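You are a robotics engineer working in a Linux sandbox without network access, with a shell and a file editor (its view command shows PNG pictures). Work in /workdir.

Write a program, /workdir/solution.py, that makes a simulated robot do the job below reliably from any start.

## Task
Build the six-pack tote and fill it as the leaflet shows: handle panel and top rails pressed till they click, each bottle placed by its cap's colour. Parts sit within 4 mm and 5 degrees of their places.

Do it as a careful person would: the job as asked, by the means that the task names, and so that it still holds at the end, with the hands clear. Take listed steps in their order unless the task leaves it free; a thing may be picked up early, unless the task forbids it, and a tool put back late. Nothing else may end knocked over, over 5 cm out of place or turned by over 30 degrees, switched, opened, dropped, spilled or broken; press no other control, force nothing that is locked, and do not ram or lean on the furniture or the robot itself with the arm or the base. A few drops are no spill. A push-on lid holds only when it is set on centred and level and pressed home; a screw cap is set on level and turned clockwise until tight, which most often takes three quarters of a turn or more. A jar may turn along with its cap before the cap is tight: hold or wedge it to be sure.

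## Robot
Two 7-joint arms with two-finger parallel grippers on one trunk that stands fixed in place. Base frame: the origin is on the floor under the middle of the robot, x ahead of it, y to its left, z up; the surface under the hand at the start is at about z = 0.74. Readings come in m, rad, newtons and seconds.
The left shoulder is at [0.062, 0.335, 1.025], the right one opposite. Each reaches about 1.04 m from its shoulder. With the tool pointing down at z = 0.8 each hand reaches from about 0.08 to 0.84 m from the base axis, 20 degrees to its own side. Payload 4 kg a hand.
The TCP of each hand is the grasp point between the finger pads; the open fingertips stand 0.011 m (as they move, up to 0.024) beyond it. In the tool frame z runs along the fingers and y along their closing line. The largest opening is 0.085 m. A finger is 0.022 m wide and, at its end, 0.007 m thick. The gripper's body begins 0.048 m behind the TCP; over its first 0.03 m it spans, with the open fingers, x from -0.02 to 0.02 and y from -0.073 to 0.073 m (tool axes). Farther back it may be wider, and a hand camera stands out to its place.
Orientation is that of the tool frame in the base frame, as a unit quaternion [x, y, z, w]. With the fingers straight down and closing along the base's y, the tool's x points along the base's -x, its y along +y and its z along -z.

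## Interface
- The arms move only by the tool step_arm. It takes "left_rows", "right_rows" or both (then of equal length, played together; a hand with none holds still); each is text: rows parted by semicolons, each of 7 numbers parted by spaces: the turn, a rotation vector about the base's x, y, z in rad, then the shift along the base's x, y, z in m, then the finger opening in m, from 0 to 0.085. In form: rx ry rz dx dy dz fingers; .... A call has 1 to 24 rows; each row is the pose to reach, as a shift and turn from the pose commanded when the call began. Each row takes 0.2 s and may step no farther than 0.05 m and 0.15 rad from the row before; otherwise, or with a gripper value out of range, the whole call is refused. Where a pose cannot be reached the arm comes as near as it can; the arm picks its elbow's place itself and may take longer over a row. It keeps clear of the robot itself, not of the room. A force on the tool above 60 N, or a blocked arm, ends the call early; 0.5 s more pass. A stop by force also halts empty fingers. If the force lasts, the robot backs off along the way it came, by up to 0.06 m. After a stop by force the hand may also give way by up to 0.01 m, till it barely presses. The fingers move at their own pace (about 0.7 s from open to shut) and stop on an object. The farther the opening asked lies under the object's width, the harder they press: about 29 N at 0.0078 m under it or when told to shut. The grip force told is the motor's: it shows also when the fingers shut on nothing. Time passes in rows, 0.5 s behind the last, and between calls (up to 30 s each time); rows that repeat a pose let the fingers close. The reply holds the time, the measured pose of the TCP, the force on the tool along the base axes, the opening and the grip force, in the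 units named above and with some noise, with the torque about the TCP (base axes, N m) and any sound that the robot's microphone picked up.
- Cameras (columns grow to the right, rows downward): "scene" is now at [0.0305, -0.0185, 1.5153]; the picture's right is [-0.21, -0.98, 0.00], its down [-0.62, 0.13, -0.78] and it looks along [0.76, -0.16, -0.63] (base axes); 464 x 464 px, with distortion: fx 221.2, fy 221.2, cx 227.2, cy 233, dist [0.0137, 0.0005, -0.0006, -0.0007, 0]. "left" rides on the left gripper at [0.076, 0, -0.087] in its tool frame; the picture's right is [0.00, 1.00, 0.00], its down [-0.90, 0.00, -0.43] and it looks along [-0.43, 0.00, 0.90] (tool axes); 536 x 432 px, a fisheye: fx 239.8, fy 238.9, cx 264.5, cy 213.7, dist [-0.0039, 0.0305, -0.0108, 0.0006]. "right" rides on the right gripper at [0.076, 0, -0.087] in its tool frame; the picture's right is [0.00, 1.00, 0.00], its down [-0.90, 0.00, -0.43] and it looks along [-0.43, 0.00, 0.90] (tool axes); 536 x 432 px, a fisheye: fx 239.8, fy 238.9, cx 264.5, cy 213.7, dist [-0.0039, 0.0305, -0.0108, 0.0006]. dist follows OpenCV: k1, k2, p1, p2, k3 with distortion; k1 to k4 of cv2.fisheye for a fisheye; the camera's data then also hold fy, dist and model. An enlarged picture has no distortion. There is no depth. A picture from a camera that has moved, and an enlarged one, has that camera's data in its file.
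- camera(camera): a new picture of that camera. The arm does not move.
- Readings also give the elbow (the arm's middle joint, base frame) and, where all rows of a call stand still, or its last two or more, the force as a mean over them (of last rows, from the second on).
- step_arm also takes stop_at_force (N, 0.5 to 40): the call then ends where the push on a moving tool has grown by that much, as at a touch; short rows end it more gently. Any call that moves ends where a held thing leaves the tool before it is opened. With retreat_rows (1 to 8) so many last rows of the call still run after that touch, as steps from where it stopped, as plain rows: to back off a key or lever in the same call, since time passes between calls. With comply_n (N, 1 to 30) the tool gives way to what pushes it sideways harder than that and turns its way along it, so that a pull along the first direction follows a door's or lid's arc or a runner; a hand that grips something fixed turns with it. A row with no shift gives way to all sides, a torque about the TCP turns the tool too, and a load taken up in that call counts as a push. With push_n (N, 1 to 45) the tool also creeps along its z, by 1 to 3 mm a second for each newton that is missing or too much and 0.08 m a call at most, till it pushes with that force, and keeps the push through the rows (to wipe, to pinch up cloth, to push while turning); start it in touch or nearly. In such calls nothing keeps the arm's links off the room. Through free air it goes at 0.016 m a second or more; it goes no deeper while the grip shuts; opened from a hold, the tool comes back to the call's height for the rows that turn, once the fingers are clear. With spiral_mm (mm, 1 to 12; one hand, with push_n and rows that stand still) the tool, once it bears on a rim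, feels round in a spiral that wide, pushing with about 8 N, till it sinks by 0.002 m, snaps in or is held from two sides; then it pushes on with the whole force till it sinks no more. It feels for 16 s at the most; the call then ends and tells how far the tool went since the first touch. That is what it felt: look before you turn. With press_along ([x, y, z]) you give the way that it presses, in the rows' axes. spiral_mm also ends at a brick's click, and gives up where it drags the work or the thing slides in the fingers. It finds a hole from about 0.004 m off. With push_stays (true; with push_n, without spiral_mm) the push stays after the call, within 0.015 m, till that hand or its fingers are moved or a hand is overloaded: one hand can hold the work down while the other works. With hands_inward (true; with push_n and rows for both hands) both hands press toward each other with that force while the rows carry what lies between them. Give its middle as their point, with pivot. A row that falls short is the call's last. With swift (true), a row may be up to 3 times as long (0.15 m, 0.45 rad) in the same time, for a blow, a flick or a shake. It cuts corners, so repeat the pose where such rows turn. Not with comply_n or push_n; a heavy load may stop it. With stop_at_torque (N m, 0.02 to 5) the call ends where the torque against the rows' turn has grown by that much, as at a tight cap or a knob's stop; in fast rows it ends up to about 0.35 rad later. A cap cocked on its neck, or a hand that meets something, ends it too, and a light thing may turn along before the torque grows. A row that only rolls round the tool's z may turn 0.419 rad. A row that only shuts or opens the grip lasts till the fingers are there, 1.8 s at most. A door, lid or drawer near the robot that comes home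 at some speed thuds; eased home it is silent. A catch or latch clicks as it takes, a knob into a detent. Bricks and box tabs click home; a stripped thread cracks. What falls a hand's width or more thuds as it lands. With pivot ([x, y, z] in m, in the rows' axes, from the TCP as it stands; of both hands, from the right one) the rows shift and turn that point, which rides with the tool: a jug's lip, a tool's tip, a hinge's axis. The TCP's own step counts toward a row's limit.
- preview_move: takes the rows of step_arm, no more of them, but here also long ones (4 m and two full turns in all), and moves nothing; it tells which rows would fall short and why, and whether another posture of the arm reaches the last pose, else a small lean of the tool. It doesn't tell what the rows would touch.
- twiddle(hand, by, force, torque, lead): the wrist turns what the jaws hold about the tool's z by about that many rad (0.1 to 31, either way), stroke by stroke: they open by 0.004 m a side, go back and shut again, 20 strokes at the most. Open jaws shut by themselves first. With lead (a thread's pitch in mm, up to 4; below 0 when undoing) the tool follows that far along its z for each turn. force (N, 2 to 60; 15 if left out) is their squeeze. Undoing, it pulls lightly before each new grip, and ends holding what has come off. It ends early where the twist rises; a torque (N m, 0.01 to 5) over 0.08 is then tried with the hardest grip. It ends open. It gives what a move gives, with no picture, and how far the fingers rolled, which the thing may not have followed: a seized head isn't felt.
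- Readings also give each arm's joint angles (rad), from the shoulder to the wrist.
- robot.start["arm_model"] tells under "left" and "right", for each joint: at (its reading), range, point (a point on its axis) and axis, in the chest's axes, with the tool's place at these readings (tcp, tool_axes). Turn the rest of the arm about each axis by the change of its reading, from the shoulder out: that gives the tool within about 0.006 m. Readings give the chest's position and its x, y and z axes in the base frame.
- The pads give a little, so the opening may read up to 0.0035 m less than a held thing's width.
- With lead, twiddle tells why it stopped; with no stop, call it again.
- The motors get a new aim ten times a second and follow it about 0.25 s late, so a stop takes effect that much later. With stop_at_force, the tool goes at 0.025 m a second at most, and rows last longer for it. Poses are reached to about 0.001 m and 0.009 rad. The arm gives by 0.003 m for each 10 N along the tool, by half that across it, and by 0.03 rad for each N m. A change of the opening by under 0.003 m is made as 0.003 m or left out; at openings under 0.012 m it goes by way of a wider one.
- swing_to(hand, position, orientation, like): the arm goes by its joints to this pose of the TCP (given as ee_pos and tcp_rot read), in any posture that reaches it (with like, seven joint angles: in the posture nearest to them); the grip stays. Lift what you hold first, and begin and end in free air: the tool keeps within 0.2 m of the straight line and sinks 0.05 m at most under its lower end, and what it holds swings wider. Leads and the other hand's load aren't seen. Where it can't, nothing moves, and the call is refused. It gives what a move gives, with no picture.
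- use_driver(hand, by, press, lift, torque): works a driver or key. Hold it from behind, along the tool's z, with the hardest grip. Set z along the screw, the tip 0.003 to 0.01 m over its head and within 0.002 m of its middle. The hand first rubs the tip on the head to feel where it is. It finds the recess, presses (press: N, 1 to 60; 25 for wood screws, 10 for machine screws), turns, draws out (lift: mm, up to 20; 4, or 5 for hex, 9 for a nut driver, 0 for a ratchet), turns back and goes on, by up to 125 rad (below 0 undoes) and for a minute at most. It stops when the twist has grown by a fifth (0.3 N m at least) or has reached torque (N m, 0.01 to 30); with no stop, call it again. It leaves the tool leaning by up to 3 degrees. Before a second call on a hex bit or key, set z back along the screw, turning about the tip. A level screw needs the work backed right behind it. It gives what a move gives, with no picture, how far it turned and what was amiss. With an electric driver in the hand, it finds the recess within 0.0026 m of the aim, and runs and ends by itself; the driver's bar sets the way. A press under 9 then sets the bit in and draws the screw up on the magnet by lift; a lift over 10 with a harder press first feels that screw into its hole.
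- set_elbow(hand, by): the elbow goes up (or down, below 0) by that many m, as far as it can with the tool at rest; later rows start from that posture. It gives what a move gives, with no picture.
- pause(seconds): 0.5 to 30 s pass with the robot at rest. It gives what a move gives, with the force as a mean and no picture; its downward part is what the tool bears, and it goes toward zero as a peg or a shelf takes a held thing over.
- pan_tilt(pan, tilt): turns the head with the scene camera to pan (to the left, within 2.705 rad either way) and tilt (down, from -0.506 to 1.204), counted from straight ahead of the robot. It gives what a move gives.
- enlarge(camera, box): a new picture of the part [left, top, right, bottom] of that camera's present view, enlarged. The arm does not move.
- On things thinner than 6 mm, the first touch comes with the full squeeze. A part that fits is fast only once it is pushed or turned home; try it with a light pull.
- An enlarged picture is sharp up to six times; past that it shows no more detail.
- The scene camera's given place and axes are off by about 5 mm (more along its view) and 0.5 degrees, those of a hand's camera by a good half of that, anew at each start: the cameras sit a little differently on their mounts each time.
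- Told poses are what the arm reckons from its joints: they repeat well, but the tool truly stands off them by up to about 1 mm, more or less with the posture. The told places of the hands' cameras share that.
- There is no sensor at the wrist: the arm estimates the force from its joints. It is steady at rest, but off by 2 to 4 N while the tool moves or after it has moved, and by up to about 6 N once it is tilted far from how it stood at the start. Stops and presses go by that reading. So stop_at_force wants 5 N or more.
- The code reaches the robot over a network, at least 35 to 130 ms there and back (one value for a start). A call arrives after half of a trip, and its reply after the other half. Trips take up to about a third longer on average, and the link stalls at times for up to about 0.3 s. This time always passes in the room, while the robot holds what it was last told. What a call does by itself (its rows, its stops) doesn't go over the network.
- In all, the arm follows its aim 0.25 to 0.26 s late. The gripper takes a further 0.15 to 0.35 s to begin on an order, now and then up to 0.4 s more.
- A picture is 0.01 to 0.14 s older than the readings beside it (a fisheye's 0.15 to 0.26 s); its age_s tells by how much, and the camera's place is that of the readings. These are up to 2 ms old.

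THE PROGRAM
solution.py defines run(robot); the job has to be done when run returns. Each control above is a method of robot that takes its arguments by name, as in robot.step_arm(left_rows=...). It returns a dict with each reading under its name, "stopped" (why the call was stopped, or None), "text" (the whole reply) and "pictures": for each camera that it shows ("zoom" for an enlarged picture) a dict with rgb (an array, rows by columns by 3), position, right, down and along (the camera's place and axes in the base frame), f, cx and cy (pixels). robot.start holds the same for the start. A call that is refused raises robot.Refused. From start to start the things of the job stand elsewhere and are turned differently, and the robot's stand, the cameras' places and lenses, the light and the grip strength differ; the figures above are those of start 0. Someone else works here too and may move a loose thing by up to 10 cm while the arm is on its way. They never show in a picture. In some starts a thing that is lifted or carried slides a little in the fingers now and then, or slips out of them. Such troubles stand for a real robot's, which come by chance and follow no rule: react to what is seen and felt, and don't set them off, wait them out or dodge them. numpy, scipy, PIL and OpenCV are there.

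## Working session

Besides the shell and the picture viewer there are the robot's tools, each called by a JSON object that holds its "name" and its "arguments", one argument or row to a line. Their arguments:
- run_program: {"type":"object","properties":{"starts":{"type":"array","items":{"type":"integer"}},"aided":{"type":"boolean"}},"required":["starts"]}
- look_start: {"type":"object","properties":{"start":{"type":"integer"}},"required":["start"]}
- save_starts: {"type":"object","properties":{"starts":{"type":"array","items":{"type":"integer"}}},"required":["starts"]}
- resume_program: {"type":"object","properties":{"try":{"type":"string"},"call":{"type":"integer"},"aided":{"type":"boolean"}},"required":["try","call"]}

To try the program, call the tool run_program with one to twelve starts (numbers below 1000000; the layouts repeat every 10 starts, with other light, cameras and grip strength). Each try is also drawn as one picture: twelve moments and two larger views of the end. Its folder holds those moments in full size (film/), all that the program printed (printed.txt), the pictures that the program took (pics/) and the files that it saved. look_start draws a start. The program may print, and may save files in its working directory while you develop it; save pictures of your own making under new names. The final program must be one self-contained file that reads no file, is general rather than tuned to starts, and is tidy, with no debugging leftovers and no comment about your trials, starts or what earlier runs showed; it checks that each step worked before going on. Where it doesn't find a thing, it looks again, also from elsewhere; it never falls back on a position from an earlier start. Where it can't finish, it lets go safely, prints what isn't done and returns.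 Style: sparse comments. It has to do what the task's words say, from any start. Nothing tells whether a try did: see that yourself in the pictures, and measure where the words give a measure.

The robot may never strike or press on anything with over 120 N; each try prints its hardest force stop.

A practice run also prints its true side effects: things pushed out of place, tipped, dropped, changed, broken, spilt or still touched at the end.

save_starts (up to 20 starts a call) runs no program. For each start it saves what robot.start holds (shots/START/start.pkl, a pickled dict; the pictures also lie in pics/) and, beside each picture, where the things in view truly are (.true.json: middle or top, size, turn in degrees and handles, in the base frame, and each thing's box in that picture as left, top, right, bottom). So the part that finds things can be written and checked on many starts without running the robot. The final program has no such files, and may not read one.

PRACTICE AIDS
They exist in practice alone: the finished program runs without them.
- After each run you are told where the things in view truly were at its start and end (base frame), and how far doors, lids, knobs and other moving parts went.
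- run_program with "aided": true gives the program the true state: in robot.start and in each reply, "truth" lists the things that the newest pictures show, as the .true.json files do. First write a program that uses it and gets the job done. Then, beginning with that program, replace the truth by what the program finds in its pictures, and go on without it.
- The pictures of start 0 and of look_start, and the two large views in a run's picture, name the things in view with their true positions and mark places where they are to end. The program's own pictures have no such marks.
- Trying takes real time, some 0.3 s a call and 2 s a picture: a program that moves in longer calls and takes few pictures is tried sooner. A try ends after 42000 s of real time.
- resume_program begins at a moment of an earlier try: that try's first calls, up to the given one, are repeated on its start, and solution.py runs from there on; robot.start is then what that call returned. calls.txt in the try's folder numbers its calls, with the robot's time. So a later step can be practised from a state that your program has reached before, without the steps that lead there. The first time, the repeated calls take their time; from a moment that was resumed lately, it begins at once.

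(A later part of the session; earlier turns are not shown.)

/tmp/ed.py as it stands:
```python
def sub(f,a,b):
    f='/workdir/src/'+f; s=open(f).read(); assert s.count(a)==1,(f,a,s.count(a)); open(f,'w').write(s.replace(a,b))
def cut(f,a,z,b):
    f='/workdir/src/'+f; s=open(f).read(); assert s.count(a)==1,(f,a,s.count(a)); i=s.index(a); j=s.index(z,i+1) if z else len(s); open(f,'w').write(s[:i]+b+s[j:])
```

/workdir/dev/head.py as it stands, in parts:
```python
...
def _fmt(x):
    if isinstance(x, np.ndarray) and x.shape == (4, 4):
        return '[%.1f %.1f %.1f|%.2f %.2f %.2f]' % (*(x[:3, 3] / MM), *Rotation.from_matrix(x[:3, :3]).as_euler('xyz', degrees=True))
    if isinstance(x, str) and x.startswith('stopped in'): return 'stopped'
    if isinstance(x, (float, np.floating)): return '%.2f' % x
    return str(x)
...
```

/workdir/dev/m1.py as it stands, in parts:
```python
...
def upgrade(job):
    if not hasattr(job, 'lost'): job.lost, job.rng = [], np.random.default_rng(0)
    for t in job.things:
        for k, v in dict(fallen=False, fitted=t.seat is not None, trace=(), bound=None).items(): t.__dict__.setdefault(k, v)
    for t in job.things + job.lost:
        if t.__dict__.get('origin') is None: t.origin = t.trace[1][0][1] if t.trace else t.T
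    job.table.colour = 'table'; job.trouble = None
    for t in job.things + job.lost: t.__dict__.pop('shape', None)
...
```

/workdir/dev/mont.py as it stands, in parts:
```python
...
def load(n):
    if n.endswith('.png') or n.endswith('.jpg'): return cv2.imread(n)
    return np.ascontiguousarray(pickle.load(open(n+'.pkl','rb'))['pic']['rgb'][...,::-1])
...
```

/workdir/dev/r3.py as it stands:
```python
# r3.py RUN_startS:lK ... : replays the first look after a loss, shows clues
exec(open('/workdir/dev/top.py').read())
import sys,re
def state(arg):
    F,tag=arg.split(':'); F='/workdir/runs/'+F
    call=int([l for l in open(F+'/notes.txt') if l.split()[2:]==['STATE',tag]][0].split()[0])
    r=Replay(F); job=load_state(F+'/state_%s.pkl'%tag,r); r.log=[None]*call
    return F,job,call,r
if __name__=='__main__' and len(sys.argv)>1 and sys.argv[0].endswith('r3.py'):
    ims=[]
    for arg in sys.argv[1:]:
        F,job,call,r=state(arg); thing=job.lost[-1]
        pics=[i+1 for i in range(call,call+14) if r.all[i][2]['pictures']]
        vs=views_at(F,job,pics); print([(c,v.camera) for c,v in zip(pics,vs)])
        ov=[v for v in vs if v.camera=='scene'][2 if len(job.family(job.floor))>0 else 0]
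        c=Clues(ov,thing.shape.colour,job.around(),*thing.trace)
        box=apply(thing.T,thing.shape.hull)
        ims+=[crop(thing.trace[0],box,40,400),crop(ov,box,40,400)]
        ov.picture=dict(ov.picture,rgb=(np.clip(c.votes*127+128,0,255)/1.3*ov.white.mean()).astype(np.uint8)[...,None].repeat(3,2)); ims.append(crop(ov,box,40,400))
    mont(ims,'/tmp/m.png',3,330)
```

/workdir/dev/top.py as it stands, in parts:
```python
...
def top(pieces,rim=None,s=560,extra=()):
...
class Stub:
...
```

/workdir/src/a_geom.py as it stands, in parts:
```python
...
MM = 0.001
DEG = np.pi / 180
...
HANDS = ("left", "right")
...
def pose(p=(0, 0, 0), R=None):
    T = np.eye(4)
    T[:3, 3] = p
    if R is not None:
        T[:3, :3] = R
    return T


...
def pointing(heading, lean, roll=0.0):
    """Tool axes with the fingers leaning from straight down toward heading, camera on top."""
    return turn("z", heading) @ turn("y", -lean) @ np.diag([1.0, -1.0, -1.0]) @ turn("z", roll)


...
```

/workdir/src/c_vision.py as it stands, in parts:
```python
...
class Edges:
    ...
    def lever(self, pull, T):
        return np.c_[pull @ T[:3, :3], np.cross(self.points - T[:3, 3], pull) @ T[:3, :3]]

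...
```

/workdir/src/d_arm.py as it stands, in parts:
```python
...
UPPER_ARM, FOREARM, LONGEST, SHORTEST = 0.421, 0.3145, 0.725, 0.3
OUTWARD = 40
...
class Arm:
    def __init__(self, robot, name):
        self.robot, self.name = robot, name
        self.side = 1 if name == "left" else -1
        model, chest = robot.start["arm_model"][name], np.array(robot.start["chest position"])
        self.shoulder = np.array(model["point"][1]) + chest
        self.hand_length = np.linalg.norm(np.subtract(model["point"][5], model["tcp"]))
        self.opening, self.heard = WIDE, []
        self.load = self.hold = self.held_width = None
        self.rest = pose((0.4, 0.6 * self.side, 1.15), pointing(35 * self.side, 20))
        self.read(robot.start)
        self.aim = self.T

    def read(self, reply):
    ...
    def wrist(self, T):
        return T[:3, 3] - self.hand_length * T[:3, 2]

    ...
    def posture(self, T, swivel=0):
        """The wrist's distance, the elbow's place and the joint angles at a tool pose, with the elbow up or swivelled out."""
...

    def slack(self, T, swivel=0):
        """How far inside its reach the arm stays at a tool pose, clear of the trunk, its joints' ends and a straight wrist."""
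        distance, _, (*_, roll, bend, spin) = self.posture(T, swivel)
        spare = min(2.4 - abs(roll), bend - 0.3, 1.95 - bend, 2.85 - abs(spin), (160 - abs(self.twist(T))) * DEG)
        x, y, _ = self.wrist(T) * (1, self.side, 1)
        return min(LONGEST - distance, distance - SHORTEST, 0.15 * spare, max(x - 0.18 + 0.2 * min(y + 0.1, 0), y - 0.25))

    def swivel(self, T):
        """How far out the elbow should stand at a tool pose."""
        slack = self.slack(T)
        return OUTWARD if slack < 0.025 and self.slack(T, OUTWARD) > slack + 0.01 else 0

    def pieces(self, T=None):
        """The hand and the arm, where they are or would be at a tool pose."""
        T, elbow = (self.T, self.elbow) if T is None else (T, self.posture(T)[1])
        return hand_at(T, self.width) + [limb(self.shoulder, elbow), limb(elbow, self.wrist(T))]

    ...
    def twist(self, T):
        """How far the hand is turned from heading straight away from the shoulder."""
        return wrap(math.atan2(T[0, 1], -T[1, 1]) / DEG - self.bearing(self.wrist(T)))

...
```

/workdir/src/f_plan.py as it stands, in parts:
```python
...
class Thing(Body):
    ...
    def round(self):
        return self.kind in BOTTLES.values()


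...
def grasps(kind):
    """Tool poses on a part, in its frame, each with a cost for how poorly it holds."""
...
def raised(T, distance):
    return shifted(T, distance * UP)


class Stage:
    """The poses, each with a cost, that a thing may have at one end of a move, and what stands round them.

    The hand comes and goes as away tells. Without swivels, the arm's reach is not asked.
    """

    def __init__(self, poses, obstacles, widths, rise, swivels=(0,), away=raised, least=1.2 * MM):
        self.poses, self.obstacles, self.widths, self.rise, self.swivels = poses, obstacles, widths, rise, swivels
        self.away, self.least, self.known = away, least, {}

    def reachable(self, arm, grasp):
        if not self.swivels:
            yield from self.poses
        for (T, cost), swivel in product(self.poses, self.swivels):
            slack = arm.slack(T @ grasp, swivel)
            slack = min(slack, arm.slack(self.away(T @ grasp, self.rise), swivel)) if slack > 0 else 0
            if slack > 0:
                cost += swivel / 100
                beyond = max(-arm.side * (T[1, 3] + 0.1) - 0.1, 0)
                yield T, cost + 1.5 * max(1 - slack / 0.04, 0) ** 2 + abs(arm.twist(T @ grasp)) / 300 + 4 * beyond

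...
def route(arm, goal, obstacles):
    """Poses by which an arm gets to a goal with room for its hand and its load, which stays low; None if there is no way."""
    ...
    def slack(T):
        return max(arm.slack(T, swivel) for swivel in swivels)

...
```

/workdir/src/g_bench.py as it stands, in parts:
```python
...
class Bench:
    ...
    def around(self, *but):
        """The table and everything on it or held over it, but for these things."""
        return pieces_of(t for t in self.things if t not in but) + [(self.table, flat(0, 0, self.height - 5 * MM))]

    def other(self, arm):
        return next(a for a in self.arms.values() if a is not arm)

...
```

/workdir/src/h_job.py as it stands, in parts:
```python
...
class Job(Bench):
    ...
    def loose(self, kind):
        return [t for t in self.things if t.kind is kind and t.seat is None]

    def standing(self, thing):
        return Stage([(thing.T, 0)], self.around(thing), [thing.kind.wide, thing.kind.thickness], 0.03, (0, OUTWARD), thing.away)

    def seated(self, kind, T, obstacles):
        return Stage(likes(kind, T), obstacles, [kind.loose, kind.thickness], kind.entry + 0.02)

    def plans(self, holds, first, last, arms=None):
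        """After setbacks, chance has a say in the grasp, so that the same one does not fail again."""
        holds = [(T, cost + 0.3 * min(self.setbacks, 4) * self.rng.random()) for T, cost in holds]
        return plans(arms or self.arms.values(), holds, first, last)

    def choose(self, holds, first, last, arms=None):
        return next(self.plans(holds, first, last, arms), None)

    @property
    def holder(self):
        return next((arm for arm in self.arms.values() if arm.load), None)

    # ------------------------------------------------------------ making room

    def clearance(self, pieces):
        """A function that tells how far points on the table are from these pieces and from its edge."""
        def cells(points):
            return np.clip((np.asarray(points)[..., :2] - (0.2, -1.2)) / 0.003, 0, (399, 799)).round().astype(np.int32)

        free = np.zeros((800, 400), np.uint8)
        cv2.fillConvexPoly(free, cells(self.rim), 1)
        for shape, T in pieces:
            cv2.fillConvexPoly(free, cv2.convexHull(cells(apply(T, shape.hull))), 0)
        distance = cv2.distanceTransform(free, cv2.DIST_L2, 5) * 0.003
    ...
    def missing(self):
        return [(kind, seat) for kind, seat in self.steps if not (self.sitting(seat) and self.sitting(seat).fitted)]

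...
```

View /tmp/m.png

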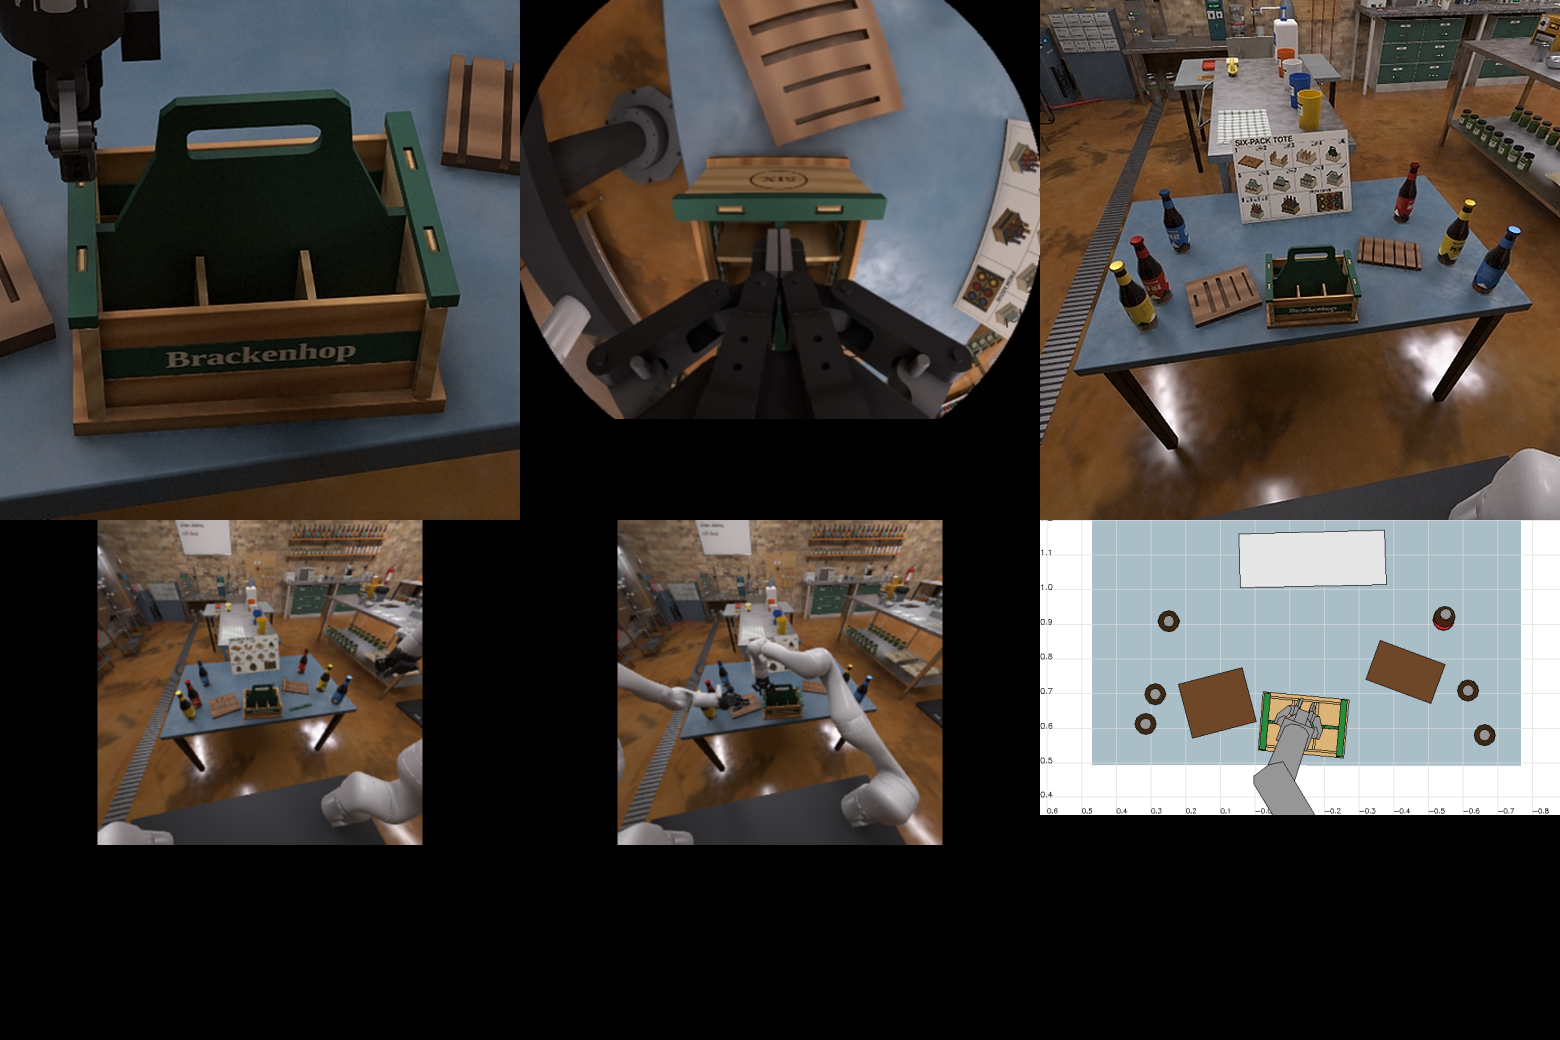

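```bash
cd /workdir; cat > /tmp/lag.py <<'E'
exec(open('/workdir/dev/rep.py').read())
rows=[]
for F in sorted(glob.glob('/workdir/runs/0[12][0-9]_start*')):
    if not os.path.exists(F+'/log.pkl'): continue
    d=pickle.load(open(F+'/log.pkl','rb')); log=d['log']
    if 'arm_model' not in d['start']: continue
    st=Stub(d['start']) if 'Stub' in globals() else None
    for h in HANDS:
        prev=None
        for i,(n,k,r) in enumerate(log):
            if h+'_ee_pos' not in r: continue
            if prev is not None and h+'_rows' in k and len(k)==1 and 0.026<prev[h+'_gripper_width']<0.033 and prev[h+'_grasp_force']>20 and i>1:
                last=np.array(k[h+'_rows'].split(';')[-1].split(),float)
                if abs(last[5]-0.03)<1e-4 and np.abs(last[3:5]).max()<1e-4:
                    p=np.array(prev[h+'_ee_pos']); q=np.array(r[h+'_ee_pos']); J=np.array(prev[h+'_joint angles'])
                    rows.append((np.hypot(p[0]-.062,abs(p[1]) -.335 if (p[1]>0)==(h=='left') else abs(p[1])+.335),(q-p)[2]*1000,J[1],J[3],r[h+'_ft_force'][2],prev[h+'_gripper_width']*1000,r[h+'_gripper_width']*1000,r['t']-prev['t'],os.path.basename(F),h,i+1))
            prev=r
rows.sort(reverse=True)
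print(len(rows))
for x in rows[:28]: print('%.3f rise %.1f q2 %.2f q4 %.2f F %.1f w %.1f %.1f dt %.1f'%x[:8],*x[8:])
print('...')
for x in rows[28:]:
    if x[1]<27 or abs(x[5]-x[6])>0.6 or x[4]>-3: print('%.3f rise %.1f q2 %.2f q4 %.2f F %.1f w %.1f %.1f dt %.1f'%x[:8],*x[8:])
E
python3 /tmp/lag.py
```

```text
67
0.904 rise 30.0 q2 1.10 q4 0.79 F -3.8 w 30.4 30.4 dt 1.5 024_start74 right 924
0.903 rise 8.7 q2 1.09 q4 0.70 F -6.4 w 28.3 28.3 dt 1.6 024_start77 right 819
0.893 rise 32.5 q2 1.08 q4 0.92 F -2.0 w 29.9 29.9 dt 1.6 019_start36 left 973
0.891 rise 29.8 q2 1.12 q4 0.91 F -5.4 w 29.9 29.9 dt 1.6 024_start56 left 1195
0.871 rise 29.5 q2 1.09 q4 0.80 F -4.2 w 30.4 30.4 dt 1.6 024_start75 right 894
0.866 rise 29.2 q2 1.03 q4 0.80 F -5.0 w 30.4 30.4 dt 1.6 019_start31 right 888
0.864 rise 30.3 q2 1.02 q4 0.82 F -5.2 w 30.8 30.8 dt 1.5 024_start61 right 871
0.859 rise 30.3 q2 1.01 q4 0.78 F -5.5 w 28.7 28.7 dt 1.6 019_start36 right 758
0.858 rise 29.3 q2 1.00 q4 0.78 F -6.5 w 29.2 29.2 dt 1.6 024_start56 right 948
0.857 rise 30.8 q2 1.03 q4 0.78 F -5.6 w 29.2 28.8 dt 2.3 024_start73 right 799
0.857 rise 28.4 q2 1.00 q4 0.77 F -5.2 w 29.1 29.1 dt 1.7 024_start33 right 769
0.840 rise 30.1 q2 1.00 q4 1.13 F -6.5 w 30.1 30.1 dt 1.6 024_start75 left 981
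0.834 rise 29.1 q2 1.00 q4 1.19 F -4.5 w 30.0 30.0 dt 1.5 024_start61 left 967
0.833 rise 29.2 q2 1.00 q4 1.18 F -6.8 w 29.9 29.9 dt 1.6 019_start31 left 1003
0.832 rise 28.7 q2 0.93 q4 0.93 F -5.2 w 29.3 29.3 dt 1.6 024_start38 right 962
0.804 rise 29.3 q2 0.92 q4 1.35 F -7.5 w 30.0 30.0 dt 1.6 024_start73 left 1018
0.803 rise 29.8 q2 0.91 q4 1.35 F -7.4 w 30.0 30.0 dt 1.5 024_start33 left 1002
0.782 rise 29.5 q2 0.87 q4 1.43 F -4.4 w 30.0 30.0 dt 1.6 024_start38 left 1177
0.747 rise 29.9 q2 0.80 q4 1.60 F -5.2 w 30.0 30.0 dt 1.7 024_start74 left 1019
0.713 rise 30.0 q2 0.74 q4 1.24 F -5.2 w 31.4 31.4 dt 1.6 024_start75 right 807
0.703 rise 30.3 q2 0.72 q4 1.29 F -8.6 w 30.8 30.8 dt 1.5 024_start79 right 928
0.703 rise 29.3 q2 0.73 q4 1.29 F -5.1 w 31.2 31.2 dt 1.6 024_start38 right 1004
0.703 rise 29.0 q2 0.72 q4 1.29 F -5.8 w 31.1 31.1 dt 1.6 024_start77 right 871
0.700 rise 29.1 q2 -0.74 q4 1.43 F -4.3 w 30.8 30.4 dt 2.3 024_start32 left 766
0.694 rise 28.2 q2 0.70 q4 1.32 F -6.7 w 30.7 30.7 dt 1.5 019_start34 right 834
0.692 rise 30.2 q2 0.69 q4 1.33 F -3.7 w 30.8 30.8 dt 1.5 024_start74 right 876
0.689 rise 29.0 q2 0.70 q4 1.42 F -5.2 w 30.7 30.7 dt 1.6 024_start75 left 759
0.685 rise 30.5 q2 0.69 q4 1.37 F -6.1 w 31.2 31.2 dt 1.7 024_start73 right 884
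...
0.633 rise 29.9 q2 -0.62 q4 1.68 F -5.5 w 29.3 27.7 dt 2.4 024_start30 left 824
0.611 rise 30.5 q2 0.55 q4 1.62 F -7.4 w 31.1 29.1 dt 2.4 024_start77 right 911
0.600 rise 30.9 q2 0.56 q4 1.61 F 0.6 w 30.8 28.5 dt 2.3 024_start79 right 968
```

```bash
cd /workdir; cat > /tmp/lag2.py <<'E'
exec(open('/workdir/dev/top.py').read())
rows=[]
for F in sorted(glob.glob('/workdir/runs/0[12][0-9]_start*')):
    if not os.path.exists(F+'/log.pkl'): continue
    d=pickle.load(open(F+'/log.pkl','rb')); log=d['log']
    if 'arm_model' not in d['start'] or 'left_ee_pos' not in d['start']: continue
    for h in HANDS:
        arm=Arm(Stub(d['start']),h); aim=None
        def tq():
            w=arm.wrist(arm.T); e=arm.elbow; s=arm.shoulder; p=arm.T[:3,3]
            a=-arm.q[0]; ax=np.array([np.cos(a),np.sin(a),0])
            f=lambda x:(x-s)@ax
            return 9.81*(2.33*f((s+e)/2)+0.93*f(e+.4*(w-e))+.68*f(e+.9*(w-e))+.68*f(w+.2*(p-w))+.5*f(w+.42*(p-w))+1.2*f(w+.68*(p-w))+.65*f(p))
        prev=None
        for i,(n,k,r) in enumerate(log):
            if h+'_ee_pos' not in r: continue
            T0=arm.T; t0=tq(); q0=arm.q; arm.read(r)
            if prev is not None and h+'_rows' in k and len(k)==1 and 0.026<prev[h+'_gripper_width']<0.033 and prev[h+'_grasp_force']>20 and r[h+'_grasp_force']>20:
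                last=np.array(k[h+'_rows'].split(';')[-1].split(),float)
                miss=(arm.T-T0)[:3,3]-last[3:6]
                rows.append((abs(t0),abs(tq()),miss[2]*1000,q0[1],arm.q[1],last[5]*1000,os.path.basename(F),h,i+1,bool(r['stopped'])))
            prev=r
rows.sort(key=lambda x:-max(x[:2]))
for x in rows[:40]: print('tq %.1f %.1f miss %.1f q2 %.2f %.2f dz %.0f'%x[:6],*x[6:])
E
python3 /tmp/lag2.py
```

```text
tq 36.4 36.3 miss 2.5 q2 1.08 1.04 dz 30 019_start36 left 973 False
tq 36.3 34.9 miss 1.1 q2 1.04 0.91 dz 240 019_start36 left 974 False
tq 35.7 35.5 miss -0.5 q2 1.09 1.06 dz 30 024_start75 right 894 False
tq 35.6 35.6 miss -0.2 q2 1.12 1.08 dz 30 024_start56 left 1195 False
tq 35.6 34.7 miss 0.5 q2 1.08 0.91 dz 240 024_start56 left 1196 False
tq 35.5 31.9 miss 0.4 q2 1.06 0.85 dz 216 024_start75 right 895 False
tq 34.9 35.2 miss -4.2 q2 0.91 0.93 dz -4 019_start36 left 975 False
tq 35.2 28.6 miss 0.3 q2 0.93 0.99 dz -1 019_start36 left 976 False
tq 34.7 28.4 miss 0.3 q2 0.91 0.87 dz 0 024_start56 left 1197 False
tq 33.9 33.9 miss 0.1 q2 1.00 0.95 dz 30 024_start75 left 981 False
tq 33.9 33.5 miss 0.2 q2 0.95 0.82 dz 228 024_start75 left 982 False
tq 33.5 27.5 miss -0.4 q2 0.82 0.95 dz 0 024_start75 left 983 False
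tq 33.3 33.1 miss 0.3 q2 1.01 0.99 dz 30 019_start36 right 758 False
tq 33.1 31.4 miss -0.7 q2 0.99 0.93 dz 120 019_start36 right 759 False
tq 32.9 33.0 miss -0.8 q2 1.00 0.95 dz 30 019_start31 left 1003 False
tq 33.0 32.9 miss 3.1 q2 0.95 0.79 dz 240 019_start31 left 1004 False
tq 32.9 32.9 miss -0.0 q2 1.10 1.08 dz 30 024_start74 right 924 False
tq 32.9 29.7 miss -10.8 q2 1.08 0.84 dz 132 024_start74 right 925 False
tq 32.9 28.0 miss -1.9 q2 0.79 0.58 dz 0 019_start31 left 1005 False
tq 26.9 32.9 miss 0.4 q2 0.52 0.87 dz 0 024_start74 left 788 False
tq 32.9 32.3 miss 0.9 q2 0.87 0.83 dz -66 024_start74 left 789 False
tq 32.8 32.8 miss -0.1 q2 0.95 0.93 dz 12 024_start61 left 968 False
tq 32.8 27.8 miss 0.5 q2 0.93 0.82 dz 0 024_start61 left 969 False
tq 32.8 32.8 miss -0.9 q2 1.00 0.95 dz 30 024_start61 left 967 False
tq 32.8 32.8 miss 0.2 q2 0.90 0.90 dz 0 024_start75 left 765 False
tq 32.8 32.1 miss -0.3 q2 0.90 0.87 dz -16 024_start75 left 771 False
tq 27.5 32.8 miss -0.2 q2 0.57 0.90 dz 7 024_start75 left 764 False
tq 27.0 32.7 miss 0.4 q2 0.53 0.88 dz 7 024_start79 left 889 False
tq 32.7 32.7 miss 0.4 q2 0.88 0.88 dz 0 024_start79 left 890 False
tq 32.7 32.4 miss -0.1 q2 0.88 0.86 dz -16 024_start79 left 895 False
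tq 32.5 32.6 miss 0.0 q2 0.89 0.90 dz 0 019_start31 left 1015 False
tq 32.6 32.5 miss 0.0 q2 0.90 0.90 dz -0 019_start31 left 1016 False
tq 32.4 32.6 miss 0.4 q2 0.89 0.90 dz -17 019_start31 left 1013 False
tq 32.6 32.5 miss -0.3 q2 0.90 0.89 dz -1 019_start31 left 1014 False
tq 32.5 32.5 miss 0.1 q2 0.90 0.89 dz -0 019_start31 left 1020 False
tq 32.5 32.5 miss -0.2 q2 0.89 0.89 dz -0 019_start31 left 1021 False
tq 32.5 32.5 miss 0.2 q2 0.89 0.90 dz -0 019_start31 left 1023 False
tq 32.4 32.5 miss 0.5 q2 0.86 0.87 dz 1 024_start79 left 905 False
tq 32.5 32.5 miss 0.2 q2 0.89 0.89 dz 0 019_start31 left 1022 False
tq 32.3 32.4 miss 0.3 q2 0.86 0.87 dz -2 024_start79 left 902 False
```

```bash
cd /workdir; sed -i 's/a=-arm.q\[0\]/a=-arm.side*arm.q[0]/; s/rows\[:40\]/rows[:26]/' /tmp/lag2.py; python3 /tmp/lag2.py
```

```text
tq 37.0 37.1 miss -21.3 q2 1.09 1.10 dz 30 024_start77 right 819 False
tq 37.1 36.9 miss -52.9 q2 1.10 1.09 dz 60 024_start77 right 820 True
tq 37.0 36.9 miss -0.0 q2 1.10 1.08 dz 30 024_start74 right 924 False
tq 36.9 36.3 miss -58.5 q2 1.09 1.07 dz 48 024_start77 right 821 True
tq 36.9 33.6 miss -10.8 q2 1.08 0.84 dz 132 024_start74 right 925 False
tq 36.4 36.3 miss 2.5 q2 1.08 1.04 dz 30 019_start36 left 973 False
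tq 36.3 35.1 miss 17.1 q2 1.07 0.96 dz 48 024_start77 right 822 False
tq 36.3 34.9 miss 1.1 q2 1.04 0.91 dz 240 019_start36 left 974 False
tq 36.2 36.1 miss -0.8 q2 1.03 1.01 dz 30 019_start31 right 888 False
tq 36.1 31.7 miss 1.2 q2 1.01 0.75 dz 240 019_start31 right 889 False
tq 36.0 36.0 miss -0.5 q2 1.09 1.06 dz 30 024_start75 right 894 False
tq 36.0 33.5 miss 0.4 q2 1.06 0.85 dz 216 024_start75 right 895 False
tq 35.9 35.9 miss -1.6 q2 1.00 0.98 dz 30 024_start33 right 769 False
tq 35.9 35.4 miss 0.5 q2 0.98 0.95 dz 0 024_start33 right 770 False
tq 35.8 35.8 miss 0.3 q2 1.02 1.00 dz 30 024_start61 right 871 False
tq 35.8 32.6 miss -0.8 q2 1.00 0.79 dz 72 024_start61 right 872 False
tq 35.6 35.5 miss -0.7 q2 1.00 0.98 dz 30 024_start56 right 948 False
tq 35.6 35.6 miss -0.2 q2 1.12 1.08 dz 30 024_start56 left 1195 False
tq 35.6 34.7 miss 0.5 q2 1.08 0.91 dz 240 024_start56 left 1196 False
tq 35.5 35.5 miss 0.3 q2 1.01 0.99 dz 30 019_start36 right 758 False
tq 35.5 35.0 miss 0.1 q2 0.98 0.95 dz 0 024_start56 right 949 False
tq 35.5 35.5 miss 0.8 q2 1.03 1.01 dz 30 024_start73 right 799 False
tq 35.5 34.5 miss -0.7 q2 0.99 0.93 dz 120 019_start36 right 759 False
tq 35.5 34.9 miss -1.1 q2 1.01 0.98 dz 0 024_start73 right 800 False
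tq 35.4 25.3 miss 0.2 q2 0.95 0.56 dz 12 024_start33 right 771 False
tq 35.1 35.2 miss -8.7 q2 0.96 0.97 dz 0 024_start77 right 823 False
```

```bash
cd /workdir; cp -r src src_v24; python3 - <<'E'
exec(open('/tmp/ed.py').read())
sub('d_arm.py','self.rest = pose((0.4, 0.6 * self.side, 1.15), pointing(35 * self.side, 20))','self.rest = pose((0.47, 0.77 * self.side, 1.12), pointing(42 * self.side, 18))')
cut('d_arm.py','    def slack(self, T, swivel=0):','    def swivel(self','''    def slack(self, T, swivel=0):
        """How far inside its reach the arm stays at a tool pose, clear of the trunk, its joints' ends and their dead points."""
        distance, elbow, (_, lift, _, _, roll, bend, spin) = self.posture(T, swivel)
        forward = swivel or (elbow - self.shoulder)[:2] @ (self.wrist(T) - self.shoulder)[:2]
        spare = min(2.4 - abs(roll), bend - 0.3, 1.95 - bend, 2.85 - abs(spin), (160 - abs(self.twist(T))) * DEG,
                    2 * math.copysign(lift, forward) - 0.16)
        x, y, _ = self.wrist(T) * (1, self.side, 1)
        return min(LONGEST - distance, distance - SHORTEST, 0.15 * spare, max(x - 0.18 + 0.2 * min(y + 0.1, 0), y - 0.25))

    def stretch(self, T):
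        """The mean lever of elbow, wrist and hand about the shoulder."""
        return sum(math.hypot(*(point - self.shoulder)[:2]) for point in (self.posture(T)[1], self.wrist(T), T[:3, 3])) / 3

''')
sub('d_arm.py','''    @property
    def wound(self):
        return self.q[5] < 0.1 or abs(self.q[2]) > 1.2
''','''    @property
    def flipped(self):
        return self.q[1] < 0 or self.q[5] < 0.1

    @property
    def wound(self):
        return self.flipped or abs(self.q[2]) > 1.2
''')
sub('f_plan.py','''    The hand comes and goes as away tells. Without swivels, the arm's reach is not asked.
    """

    def __init__(self, poses, obstacles, widths, rise, swivels=(0,), away=raised, least=1.2 * MM):
        self.poses, self.obstacles, self.widths, self.rise, self.swivels = poses, obstacles, widths, rise, swivels
        self.away, self.least, self.known = away, least, {}
''','''    The hand comes and goes as away tells. Without swivels, the arm's reach is not asked. Heavy things are taken with a short lever.
    """

    def __init__(self, poses, obstacles, widths, rise, swivels=(0,), away=raised, least=1.2 * MM, heavy=False):
        self.poses, self.obstacles, self.widths, self.rise, self.swivels = poses, obstacles, widths, rise, swivels
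        self.away, self.least, self.heavy, self.known = away, least, heavy, {}
''')
sub('f_plan.py','''                cost += swivel / 100
''','''                cost += swivel / 100 + (self.heavy and 2500 * max(arm.stretch(T @ grasp) - 0.62, 0) ** 2)
''')
sub('h_job.py','''        return Stage([(thing.T, 0)], self.around(thing), [thing.kind.wide, thing.kind.thickness], 0.03, (0, OUTWARD), thing.away)''',
'''        return Stage([(thing.T, 0)], self.around(thing), [thing.kind.wide, thing.kind.thickness], 0.03, (0, OUTWARD), thing.away,
                     heavy=thing.round)''')
E
cat > /tmp/bp.py <<'E'
exec(open('/workdir/dev/r3.py').read())
def rest(job,r):
    for h,a in job.arms.items():
        a.rest=Arm(r,h).rest; a.T=a.aim=a.rest; a.elbow=a.posture(a.T)[1]; a.load=None
for arg in sys.argv[1:]:
    try: F,job,call,r=state(arg)
    except Exception as e: print(arg,'none'); continue
    upgrade(job); rest(job,r); print(arg)
    for kind,seat in job.missing():
        t0=time.time()
        stage=job.seated(kind,job.floor.T@seat,job.around())
        options=[(job.choose(grasps(kind),job.standing(t),stage),t) for t in job.loose(kind)]
        plan,thing=min((p for p in options if p[0]),key=lambda p:p[0].cost,default=(None,None))
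        if not plan: print('  NO PLAN',kind.name); continue
        arm=plan.arm; A,B=plan.start@plan.grasp,plan.goal@plan.grasp
        arm.opening=arm.width=plan.widths[0]
        r1=route(arm,raised(A,.045),job.around()+job.other(arm).pieces()) if not arm.swivel(raised(A,.045)) else 'sw'
        arm.load=thing; arm.hold=inv(plan.grasp); arm.T=arm.aim=raised(A,.03); arm.opening=0; arm.width=kind.thickness; thing.T=raised(plan.start,.03); thing.base=None
        r2=route(arm,raised(B,kind.entry+.02),job.around(thing)+job.other(arm).pieces())
        arm.load=None; thing.T=plan.goal; thing.base=job.floor; thing.seat=seat; thing.fitted=True
        arm.T=arm.aim=raised(B,.045); arm.opening=arm.width=kind.loose
        r3=route(arm,arm.rest,job.around()+job.other(arm).pieces())
        print('  %-12s %-5s cost %.2f'%(kind.name[:12],arm.name,plan.cost),[p[0] and round(p[0].cost,1) for p in options],_fmt(A),_fmt(B),'stretch %.3f'%arm.stretch(A),'q2 %.2f %.2f'%(arm.posture(raised(A,.03))[2][1],arm.posture(raised(B,kind.entry+.02))[2][1]),[x and len(x) for x in (r1,r2,r3)],'%.0fs'%(time.time()-t0),flush=True)
        rest(job,r)
E
(python3 /tmp/bp.py 024_start77:13 024_start74:13 024_start30:13 024_start32:13 024_start33:13 > /tmp/o1 2>&1 &  python3 /tmp/bp.py 024_start56:13 024_start38:13 024_start61:13 024_start75:13 024_start79:13 > /tmp/o2 2>&1; wait); cat /tmp/o1 /tmp/o2 | sed 's/np.float64//g; s/\.[0-9][0-9]\]/]/g'
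```

```text
024_start77:13
  red-capped b left  cost 0.85 [(2.6), (0.8)] [698.4 288.5 937.2|179.97 -35.03 -30] [645.5 -142.2 953.0|179.84 -35.06 -5] stretch 0.452 q2 0.54 0.80 [2, 5, 3] 4s
  yellow-cappe right cost -0.38 [(0.1), (-0.4)] [708.8 -613.9 936.3|-179.98 -27.99 -30] [651.8 -72.5 951.8|179.87 -27.92 54] stretch 0.514 q2 0.69 0.52 [2, 3, 3] 3s
  blue-capped  right cost -0.15 [(-0.2), (0.3)] [580.1 -661.7 936.2|-179.97 -28.02 -15] [639.3 -211.9 952.2|179.99 -28.14 -65] stretch 0.437 q2 0.51 0.65 [2, 3, 3] 2s
  red-capped b right cost 1.19 [(1.2)] [940.6 -551.4 936.2|-179.95 -60.01 -15] [573.8 -135.7 951.9|179.74 -60.06 -4] stretch 0.634 q2 0.99 0.20 [2, 4, None] 3s
  yellow-cappe left  cost -0.63 [-0.6] [612.7 316.2 936.2|179.98 -28.06 -30] [580.1 -66.0 951.8|179.91 -28.12 -35] stretch 0.387 q2 0.40 0.49 [2, 3, 3] 1s
  blue-capped  left  cost -0.66 [(-0.7)] [908.8 249.4 935.1|179.99 -50.02 -30] [567.5 -205.4 951.1|179.78 -50.02 10] stretch 0.616 q2 0.96 0.89 [2, 7, None] 3s
024_start74:13
  red-capped b left  cost 0.50 [(3.3), (0.5)] [690.2 308.1 954.1|-179.97 -40.01 29] [664.3 -187.7 969.8|-179.94 -39.98 -50] stretch 0.440 q2 0.51 0.75 [2, 5, 3] 4s
  yellow-cappe right cost -0.30 [(-0.3), (0.4)] [620.4 -592.2 935.9|-179.95 -28.02 -45] [670.4 -117.9 951.9|-180.00 -28.05 54] stretch 0.444 q2 0.52 0.57 [2, 4, 3] 3s
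  blue-capped  right cost -0.24 [(1.5), (-0.2)] [638.7 -718.4 936.2|-179.95 -28.02 -30] [658.1 -257.4 951.8|-179.95 -27.97 -65] stretch 0.507 q2 0.67 0.68 [2, 3, 3] 2s
  red-capped b right cost 1.76 [(1.8)] [903.1 -667.2 936.1|-179.98 -60.01 -30] [592.6 -181.3 951.8|-179.91 -60.02 -5] stretch 0.641 q2 1.02 0.20 [2, 5, 14] 3s
  yellow-cappe left  cost -0.52 [(-0.5)] [596.0 276.9 937.1|-179.94 -35.00 29] [598.7 -111.6 952.8|-179.94 -35.01 -20] stretch 0.373 q2 0.39 0.56 [2, 4, 3] 1s
  blue-capped  left  cost 0.33 [(0.3)] [804.7 236.6 936.2|179.99 -59.98 -30] [586.4 -251.1 951.7|-179.91 -60.02 -5] stretch 0.519 q2 0.74 0.83 [2, 3, None] 3s
024_start30:13
  red-capped b left  cost 0.35 [(0.6), (0.4)] [697.1 335.3 953.9|-179.98 -40.00 -29] [652.7 -179.3 969.9|179.94 -40.07 -18] stretch 0.444 q2 0.52 0.76 [3, 5, 3] 4s
  yellow-cappe right cost -0.38 [(-0.4), (0.4)] [715.8 -686.5 935.9|-179.96 -28.02 -29] [656.9 -109.4 951.9|179.91 -27.98 56] stretch 0.547 q2 0.77 0.53 [2, 3, 3] 3s
  blue-capped  right cost -0.18 [(1.2), (-0.2)] [592.0 -682.3 935.9|-179.95 -28.02 -44] [648.6 -249.2 952.0|-179.98 -28.08 -63] stretch 0.451 q2 0.53 0.63 [2, 3, 3] 2s
  red-capped b right cost -0.42 [(-0.4)] [829.3 -680.5 934.8|-179.99 -50.02 0] [580.9 -175.0 950.9|179.90 -50.06 -3] stretch 0.607 q2 0.94 0.15 [2, 5, 3] 2s
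  yellow-cappe left  cost -0.51 [(-0.5)] [605.9 324.0 937.1|179.99 -35.00 30] [585.0 -105.2 952.8|179.94 -35.07 -18] stretch 0.375 q2 0.38 0.53 [2, 3, 1] 1s
  blue-capped  left  cost 0.30 [(0.3)] [884.3 147.7 935.9|179.98 -60.01 15] [576.7 -244.9 951.9|179.87 -60.06 -3] stretch 0.606 q2 0.95 0.83 [2, 5, None] 3s
024_start32:13
  red-capped b left  cost 0.26 [(5.4), (0.3)] [760.9 382.1 937.2|179.97 -35.02 -15] [659.8 -123.4 952.5|179.90 -35.01 -5] stretch 0.503 q2 0.65 0.78 [2, 4, 3] 2s
  yellow-cappe right cost -0.39 [(0.2), (-0.4)] [741.9 -608.5 936.2|179.97 -27.97 -15] [667.1 -53.8 951.4|179.94 -27.94 53] stretch 0.544 q2 0.77 0.60 [2, 3, 3] 3s
  blue-capped  right cost -0.11 [(-0.1), (0.5)] [576.1 -604.9 936.2|-180.00 -27.98 -0] [652.4 -193.0 951.6|179.96 -28.07 -66] stretch 0.418 q2 0.47 0.76 [2, 3, 3] 2s
  red-capped b right cost 2.88 [(2.9)] [944.1 -589.7 936.2|179.91 -59.97 -15] [588.2 -115.8 951.5|179.84 -60.01 -5] stretch 0.650 q2 1.04 0.28 [2, 5, 14] 3s
  yellow-cappe left  cost -0.64 [-0.6] [600.5 298.7 936.2|179.97 -28.02 -30] [595.5 -46.2 951.4|179.93 -28.05 -36] stretch 0.378 q2 0.38 0.50 [2, 3, 3] 1s
  blue-capped  left  cost -0.56 [(-0.6)] [920.6 286.0 935.1|179.98 -50.00 14] [580.8 -185.5 950.6|179.88 -49.99 9] stretch 0.619 q2 0.96 0.84 [2, 5, None] 3s
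024_start33:13
  red-capped b right cost 0.80 [(0.8), (0.8)] [863.2 -642.3 953.9|-179.96 -50.03 -0] [651.7 -148.9 970.0|179.75 -50.00 45] stretch 0.620 q2 0.96 0.34 [1, 4, 3] 3s
  yellow-cappe right cost -0.35 [(0.2), (-0.4)] [664.0 -593.0 936.0|179.97 -28.00 -30] [651.4 -78.9 951.8|179.82 -27.96 60] stretch 0.474 q2 0.59 0.56 [2, 4, 3] 3s
  blue-capped  right cost -0.25 [(-0.3), (0.7)] [650.7 -685.5 936.0|-179.99 -28.01 -30] [652.1 -218.9 952.1|-179.95 -28.16 -59] stretch 0.500 q2 0.65 0.67 [2, 3, 3] 2s
  red-capped b left  cost -0.65 [(-0.6)] [695.4 297.5 935.0|179.99 -50.01 29] [579.7 -149.3 950.8|179.82 -50.11 0] stretch 0.446 q2 0.57 0.66 [2, 5, None] 2s
  yellow-cappe left  cost -0.58 [(-0.6)] [615.5 392.3 935.9|-179.99 -28.02 29] [579.4 -79.3 951.7|180.00 -28.16 -44] stretch 0.390 q2 0.41 0.51 [2, 4, 3] 1s
  blue-capped  left  cost 0.21 [(0.2)] [864.5 395.7 935.9|179.97 -60.02 29] [580.1 -219.3 952.0|179.77 -60.11 0] stretch 0.571 q2 0.86 0.81 [2, 5, None] 3s
024_start56:13
  red-capped b right cost 0.47 [(0.8), (0.5)] [890.9 -555.7 954.2|180.00 -40.03 -15] [650.4 -149.0 969.7|179.95 -40.05 45] stretch 0.622 q2 0.97 0.36 [3, 5, 1] 2s
  yellow-cappe right cost -0.35 [(0.2), (-0.4)] [684.5 -607.4 936.2|-179.92 -28.03 -30] [650.2 -78.9 951.7|179.95 -28.04 60] stretch 0.491 q2 0.63 0.55 [2, 3, 3] 3s
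  blue-capped  right cost -0.14 [(2.0), (-0.1)] [585.1 -575.0 936.2|-179.95 -28.07 -0] [650.6 -218.9 951.7|-179.94 -28.02 -59] stretch 0.406 q2 0.44 0.65 [2, 4, 3] 3s
  red-capped b left  cost -0.64 [(-0.6)] [714.2 269.1 935.4|-179.98 -50.00 29] [578.4 -149.2 950.6|-179.99 -50.06 0] stretch 0.466 q2 0.62 0.65 [2, 5, None] 3s
  yellow-cappe left  cost -0.51 [(-0.5)] [603.2 362.1 937.4|-179.99 -35.01 -30] [578.2 -79.2 952.6|-179.97 -35.05 -14] stretch 0.375 q2 0.38 0.49 [2, 3, 1] 1s
  blue-capped  left  cost 0.66 [(0.7)] [951.1 232.9 936.2|-179.93 -60.00 -0] [578.6 -219.2 951.6|-179.98 -60.06 0] stretch 0.627 q2 0.97 0.81 [2, 5, None] 3s
024_start38:13
  red-capped b right cost 0.27 [(0.4), (0.3)] [848.4 -599.5 953.5|-179.97 -40.01 -15] [649.4 -168.9 969.6|179.98 -40.07 -13] stretch 0.597 q2 0.88 0.35 [1, 4, 1] 2s
  yellow-cappe right cost -0.35 [(0.8), (-0.3)] [704.1 -617.9 935.8|-179.95 -27.99 -30] [647.9 -98.9 951.6|179.92 -28.01 61] stretch 0.510 q2 0.68 0.53 [2, 3, 3] 3s
  blue-capped  right cost -0.18 [(0.9), (-0.2)] [573.6 -689.3 935.7|-179.98 -28.01 -15] [650.8 -238.9 951.7|-179.96 -28.06 -58] stretch 0.445 q2 0.53 0.62 [2, 4, 3] 3s
  red-capped b left  cost -0.66 [(-0.7)] [628.8 301.5 934.6|-179.97 -49.97 -30] [577.4 -170.4 950.6|179.95 -50.06 1] stretch 0.380 q2 0.43 0.71 [2, 5, None] 3s
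  yellow-cappe left  cost -0.67 [-0.7] [569.1 401.8 934.6|-179.97 -49.95 -30] [575.9 -100.4 950.5|179.98 -50.07 -13] stretch 0.352 q2 0.40 0.46 [2, 12, None] 3s
  blue-capped  left  cost 0.30 [(0.3)] [844.1 284.8 935.6|180.00 -59.99 -30] [578.9 -240.4 951.6|179.94 -60.06 1] stretch 0.554 q2 0.82 0.88 [2, 3, None] 3s
024_start61:13
  red-capped b left  cost 0.37 [(0.7), (0.4)] [691.4 311.7 953.6|-179.98 -39.99 29] [658.1 -149.6 969.1|179.94 -39.89 -25] stretch 0.442 q2 0.52 0.68 [2, 4, 3] 3s
  yellow-cappe right cost -0.34 [(0.7), (-0.3)] [662.8 -605.5 935.4|-179.96 -28.02 -30] [652.4 -79.9 951.1|-179.88 -27.95 64] stretch 0.473 q2 0.59 0.58 [2, 4, 3] 3s
  blue-capped  right cost -0.15 [(0.9), (-0.2)] [572.7 -604.6 935.6|-179.99 -28.01 -0] [663.7 -219.4 951.1|179.89 -27.93 -55] stretch 0.411 q2 0.46 0.66 [2, 4, 3] 3s
  red-capped b right cost 0.41 [(0.4)] [860.1 -669.7 935.5|-179.98 -42.01 -15] [586.3 -155.4 951.3|179.97 -41.88 -10] stretch 0.629 q2 0.99 0.24 [2, 5, 3] 2s
  yellow-cappe left  cost -0.75 [-0.8] [570.2 320.2 934.7|-179.99 -49.93 -30] [580.7 -85.6 950.3|179.97 -49.88 -10] stretch 0.334 q2 0.34 0.46 [2, 12, None] 3s
  blue-capped  left  cost 0.25 [(0.2)] [898.4 357.8 935.5|-179.95 -60.00 29] [591.9 -225.2 951.3|-179.98 -59.88 4] stretch 0.600 q2 0.94 0.90 [2, 5, None] 3s
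024_start75:13
  red-capped b left  cost 0.67 [(0.7), (1.0)] [753.4 314.2 936.9|-179.98 -34.94 -29] [653.2 -141.5 952.7|-179.89 -34.93 0] stretch 0.502 q2 0.66 0.87 [2, 5, 3] 3s
  yellow-cappe right cost -0.36 [(0.2), (-0.4)] [707.9 -638.2 935.9|-179.95 -27.99 -29] [653.0 -71.5 951.8|-179.87 -28.04 60] stretch 0.527 q2 0.72 0.57 [2, 5, 3] 3s
  blue-capped  right cost -0.13 [(-0.1), (0.7)] [576.7 -637.4 935.9|-179.96 -28.00 -14] [653.3 -211.5 951.6|179.98 -27.88 -59] stretch 0.425 q2 0.48 0.68 [2, 4, 3] 3s
  red-capped b right cost -0.23 [(-0.2)] [891.5 -600.1 934.8|-179.96 -50.02 0] [581.2 -141.6 950.8|-179.85 -49.93 -0] stretch 0.631 q2 1.00 0.18 [2, 5, 3] 2s
  yellow-cappe left  cost -0.50 [(-0.5)] [569.2 309.2 937.0|-179.87 -34.95 30] [581.0 -71.6 952.9|-179.91 -34.90 -14] stretch 0.346 q2 0.32 0.48 [2, 3, 3] 1s
  blue-capped  left  cost 0.17 [(0.2)] [904.0 305.7 935.8|-179.94 -59.95 -29] [581.3 -211.6 951.7|-179.81 -59.93 -0] stretch 0.605 q2 0.95 0.80 [2, 3, None] 3s
024_start79:13
  red-capped b left  cost 0.63 [(3.7), (0.6)] [717.6 332.3 936.6|-179.94 -34.94 -29] [664.4 -135.2 951.8|179.95 -34.95 -0] stretch 0.471 q2 0.59 0.86 [2, 5, 3] 2s
  yellow-cappe right cost -0.37 [(0.2), (-0.4)] [694.5 -641.2 935.6|-179.95 -28.01 -29] [665.2 -65.2 950.8|-179.98 -27.94 59] stretch 0.512 q2 0.68 0.58 [2, 4, 3] 3s
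  blue-capped  right cost -0.12 [(0.3), (-0.1)] [584.3 -629.5 935.6|-179.97 -28.00 -59] [663.5 -205.2 950.9|179.93 -28.01 -60] stretch 0.433 q2 0.51 0.69 [2, 4, 3] 2s
  red-capped b right cost 1.98 [(2.0)] [897.0 -705.8 935.6|-179.96 -60.00 -29] [592.4 -134.3 950.9|179.92 -59.95 -0] stretch 0.643 q2 1.02 0.21 [2, 5, 14] 3s
  yellow-cappe left  cost -0.61 [-0.6] [590.7 329.0 935.7|-179.95 -27.92 -29] [593.3 -64.3 950.8|179.93 -27.98 -30] stretch 0.368 q2 0.36 0.52 [2, 4, 3] 1s
  blue-capped  left  cost 0.15 [(0.1)] [910.2 335.4 935.6|-179.97 -59.97 -29] [591.5 -204.3 950.9|179.92 -59.95 -0] stretch 0.612 q2 0.97 0.78 [2, 3, None] 3s
```

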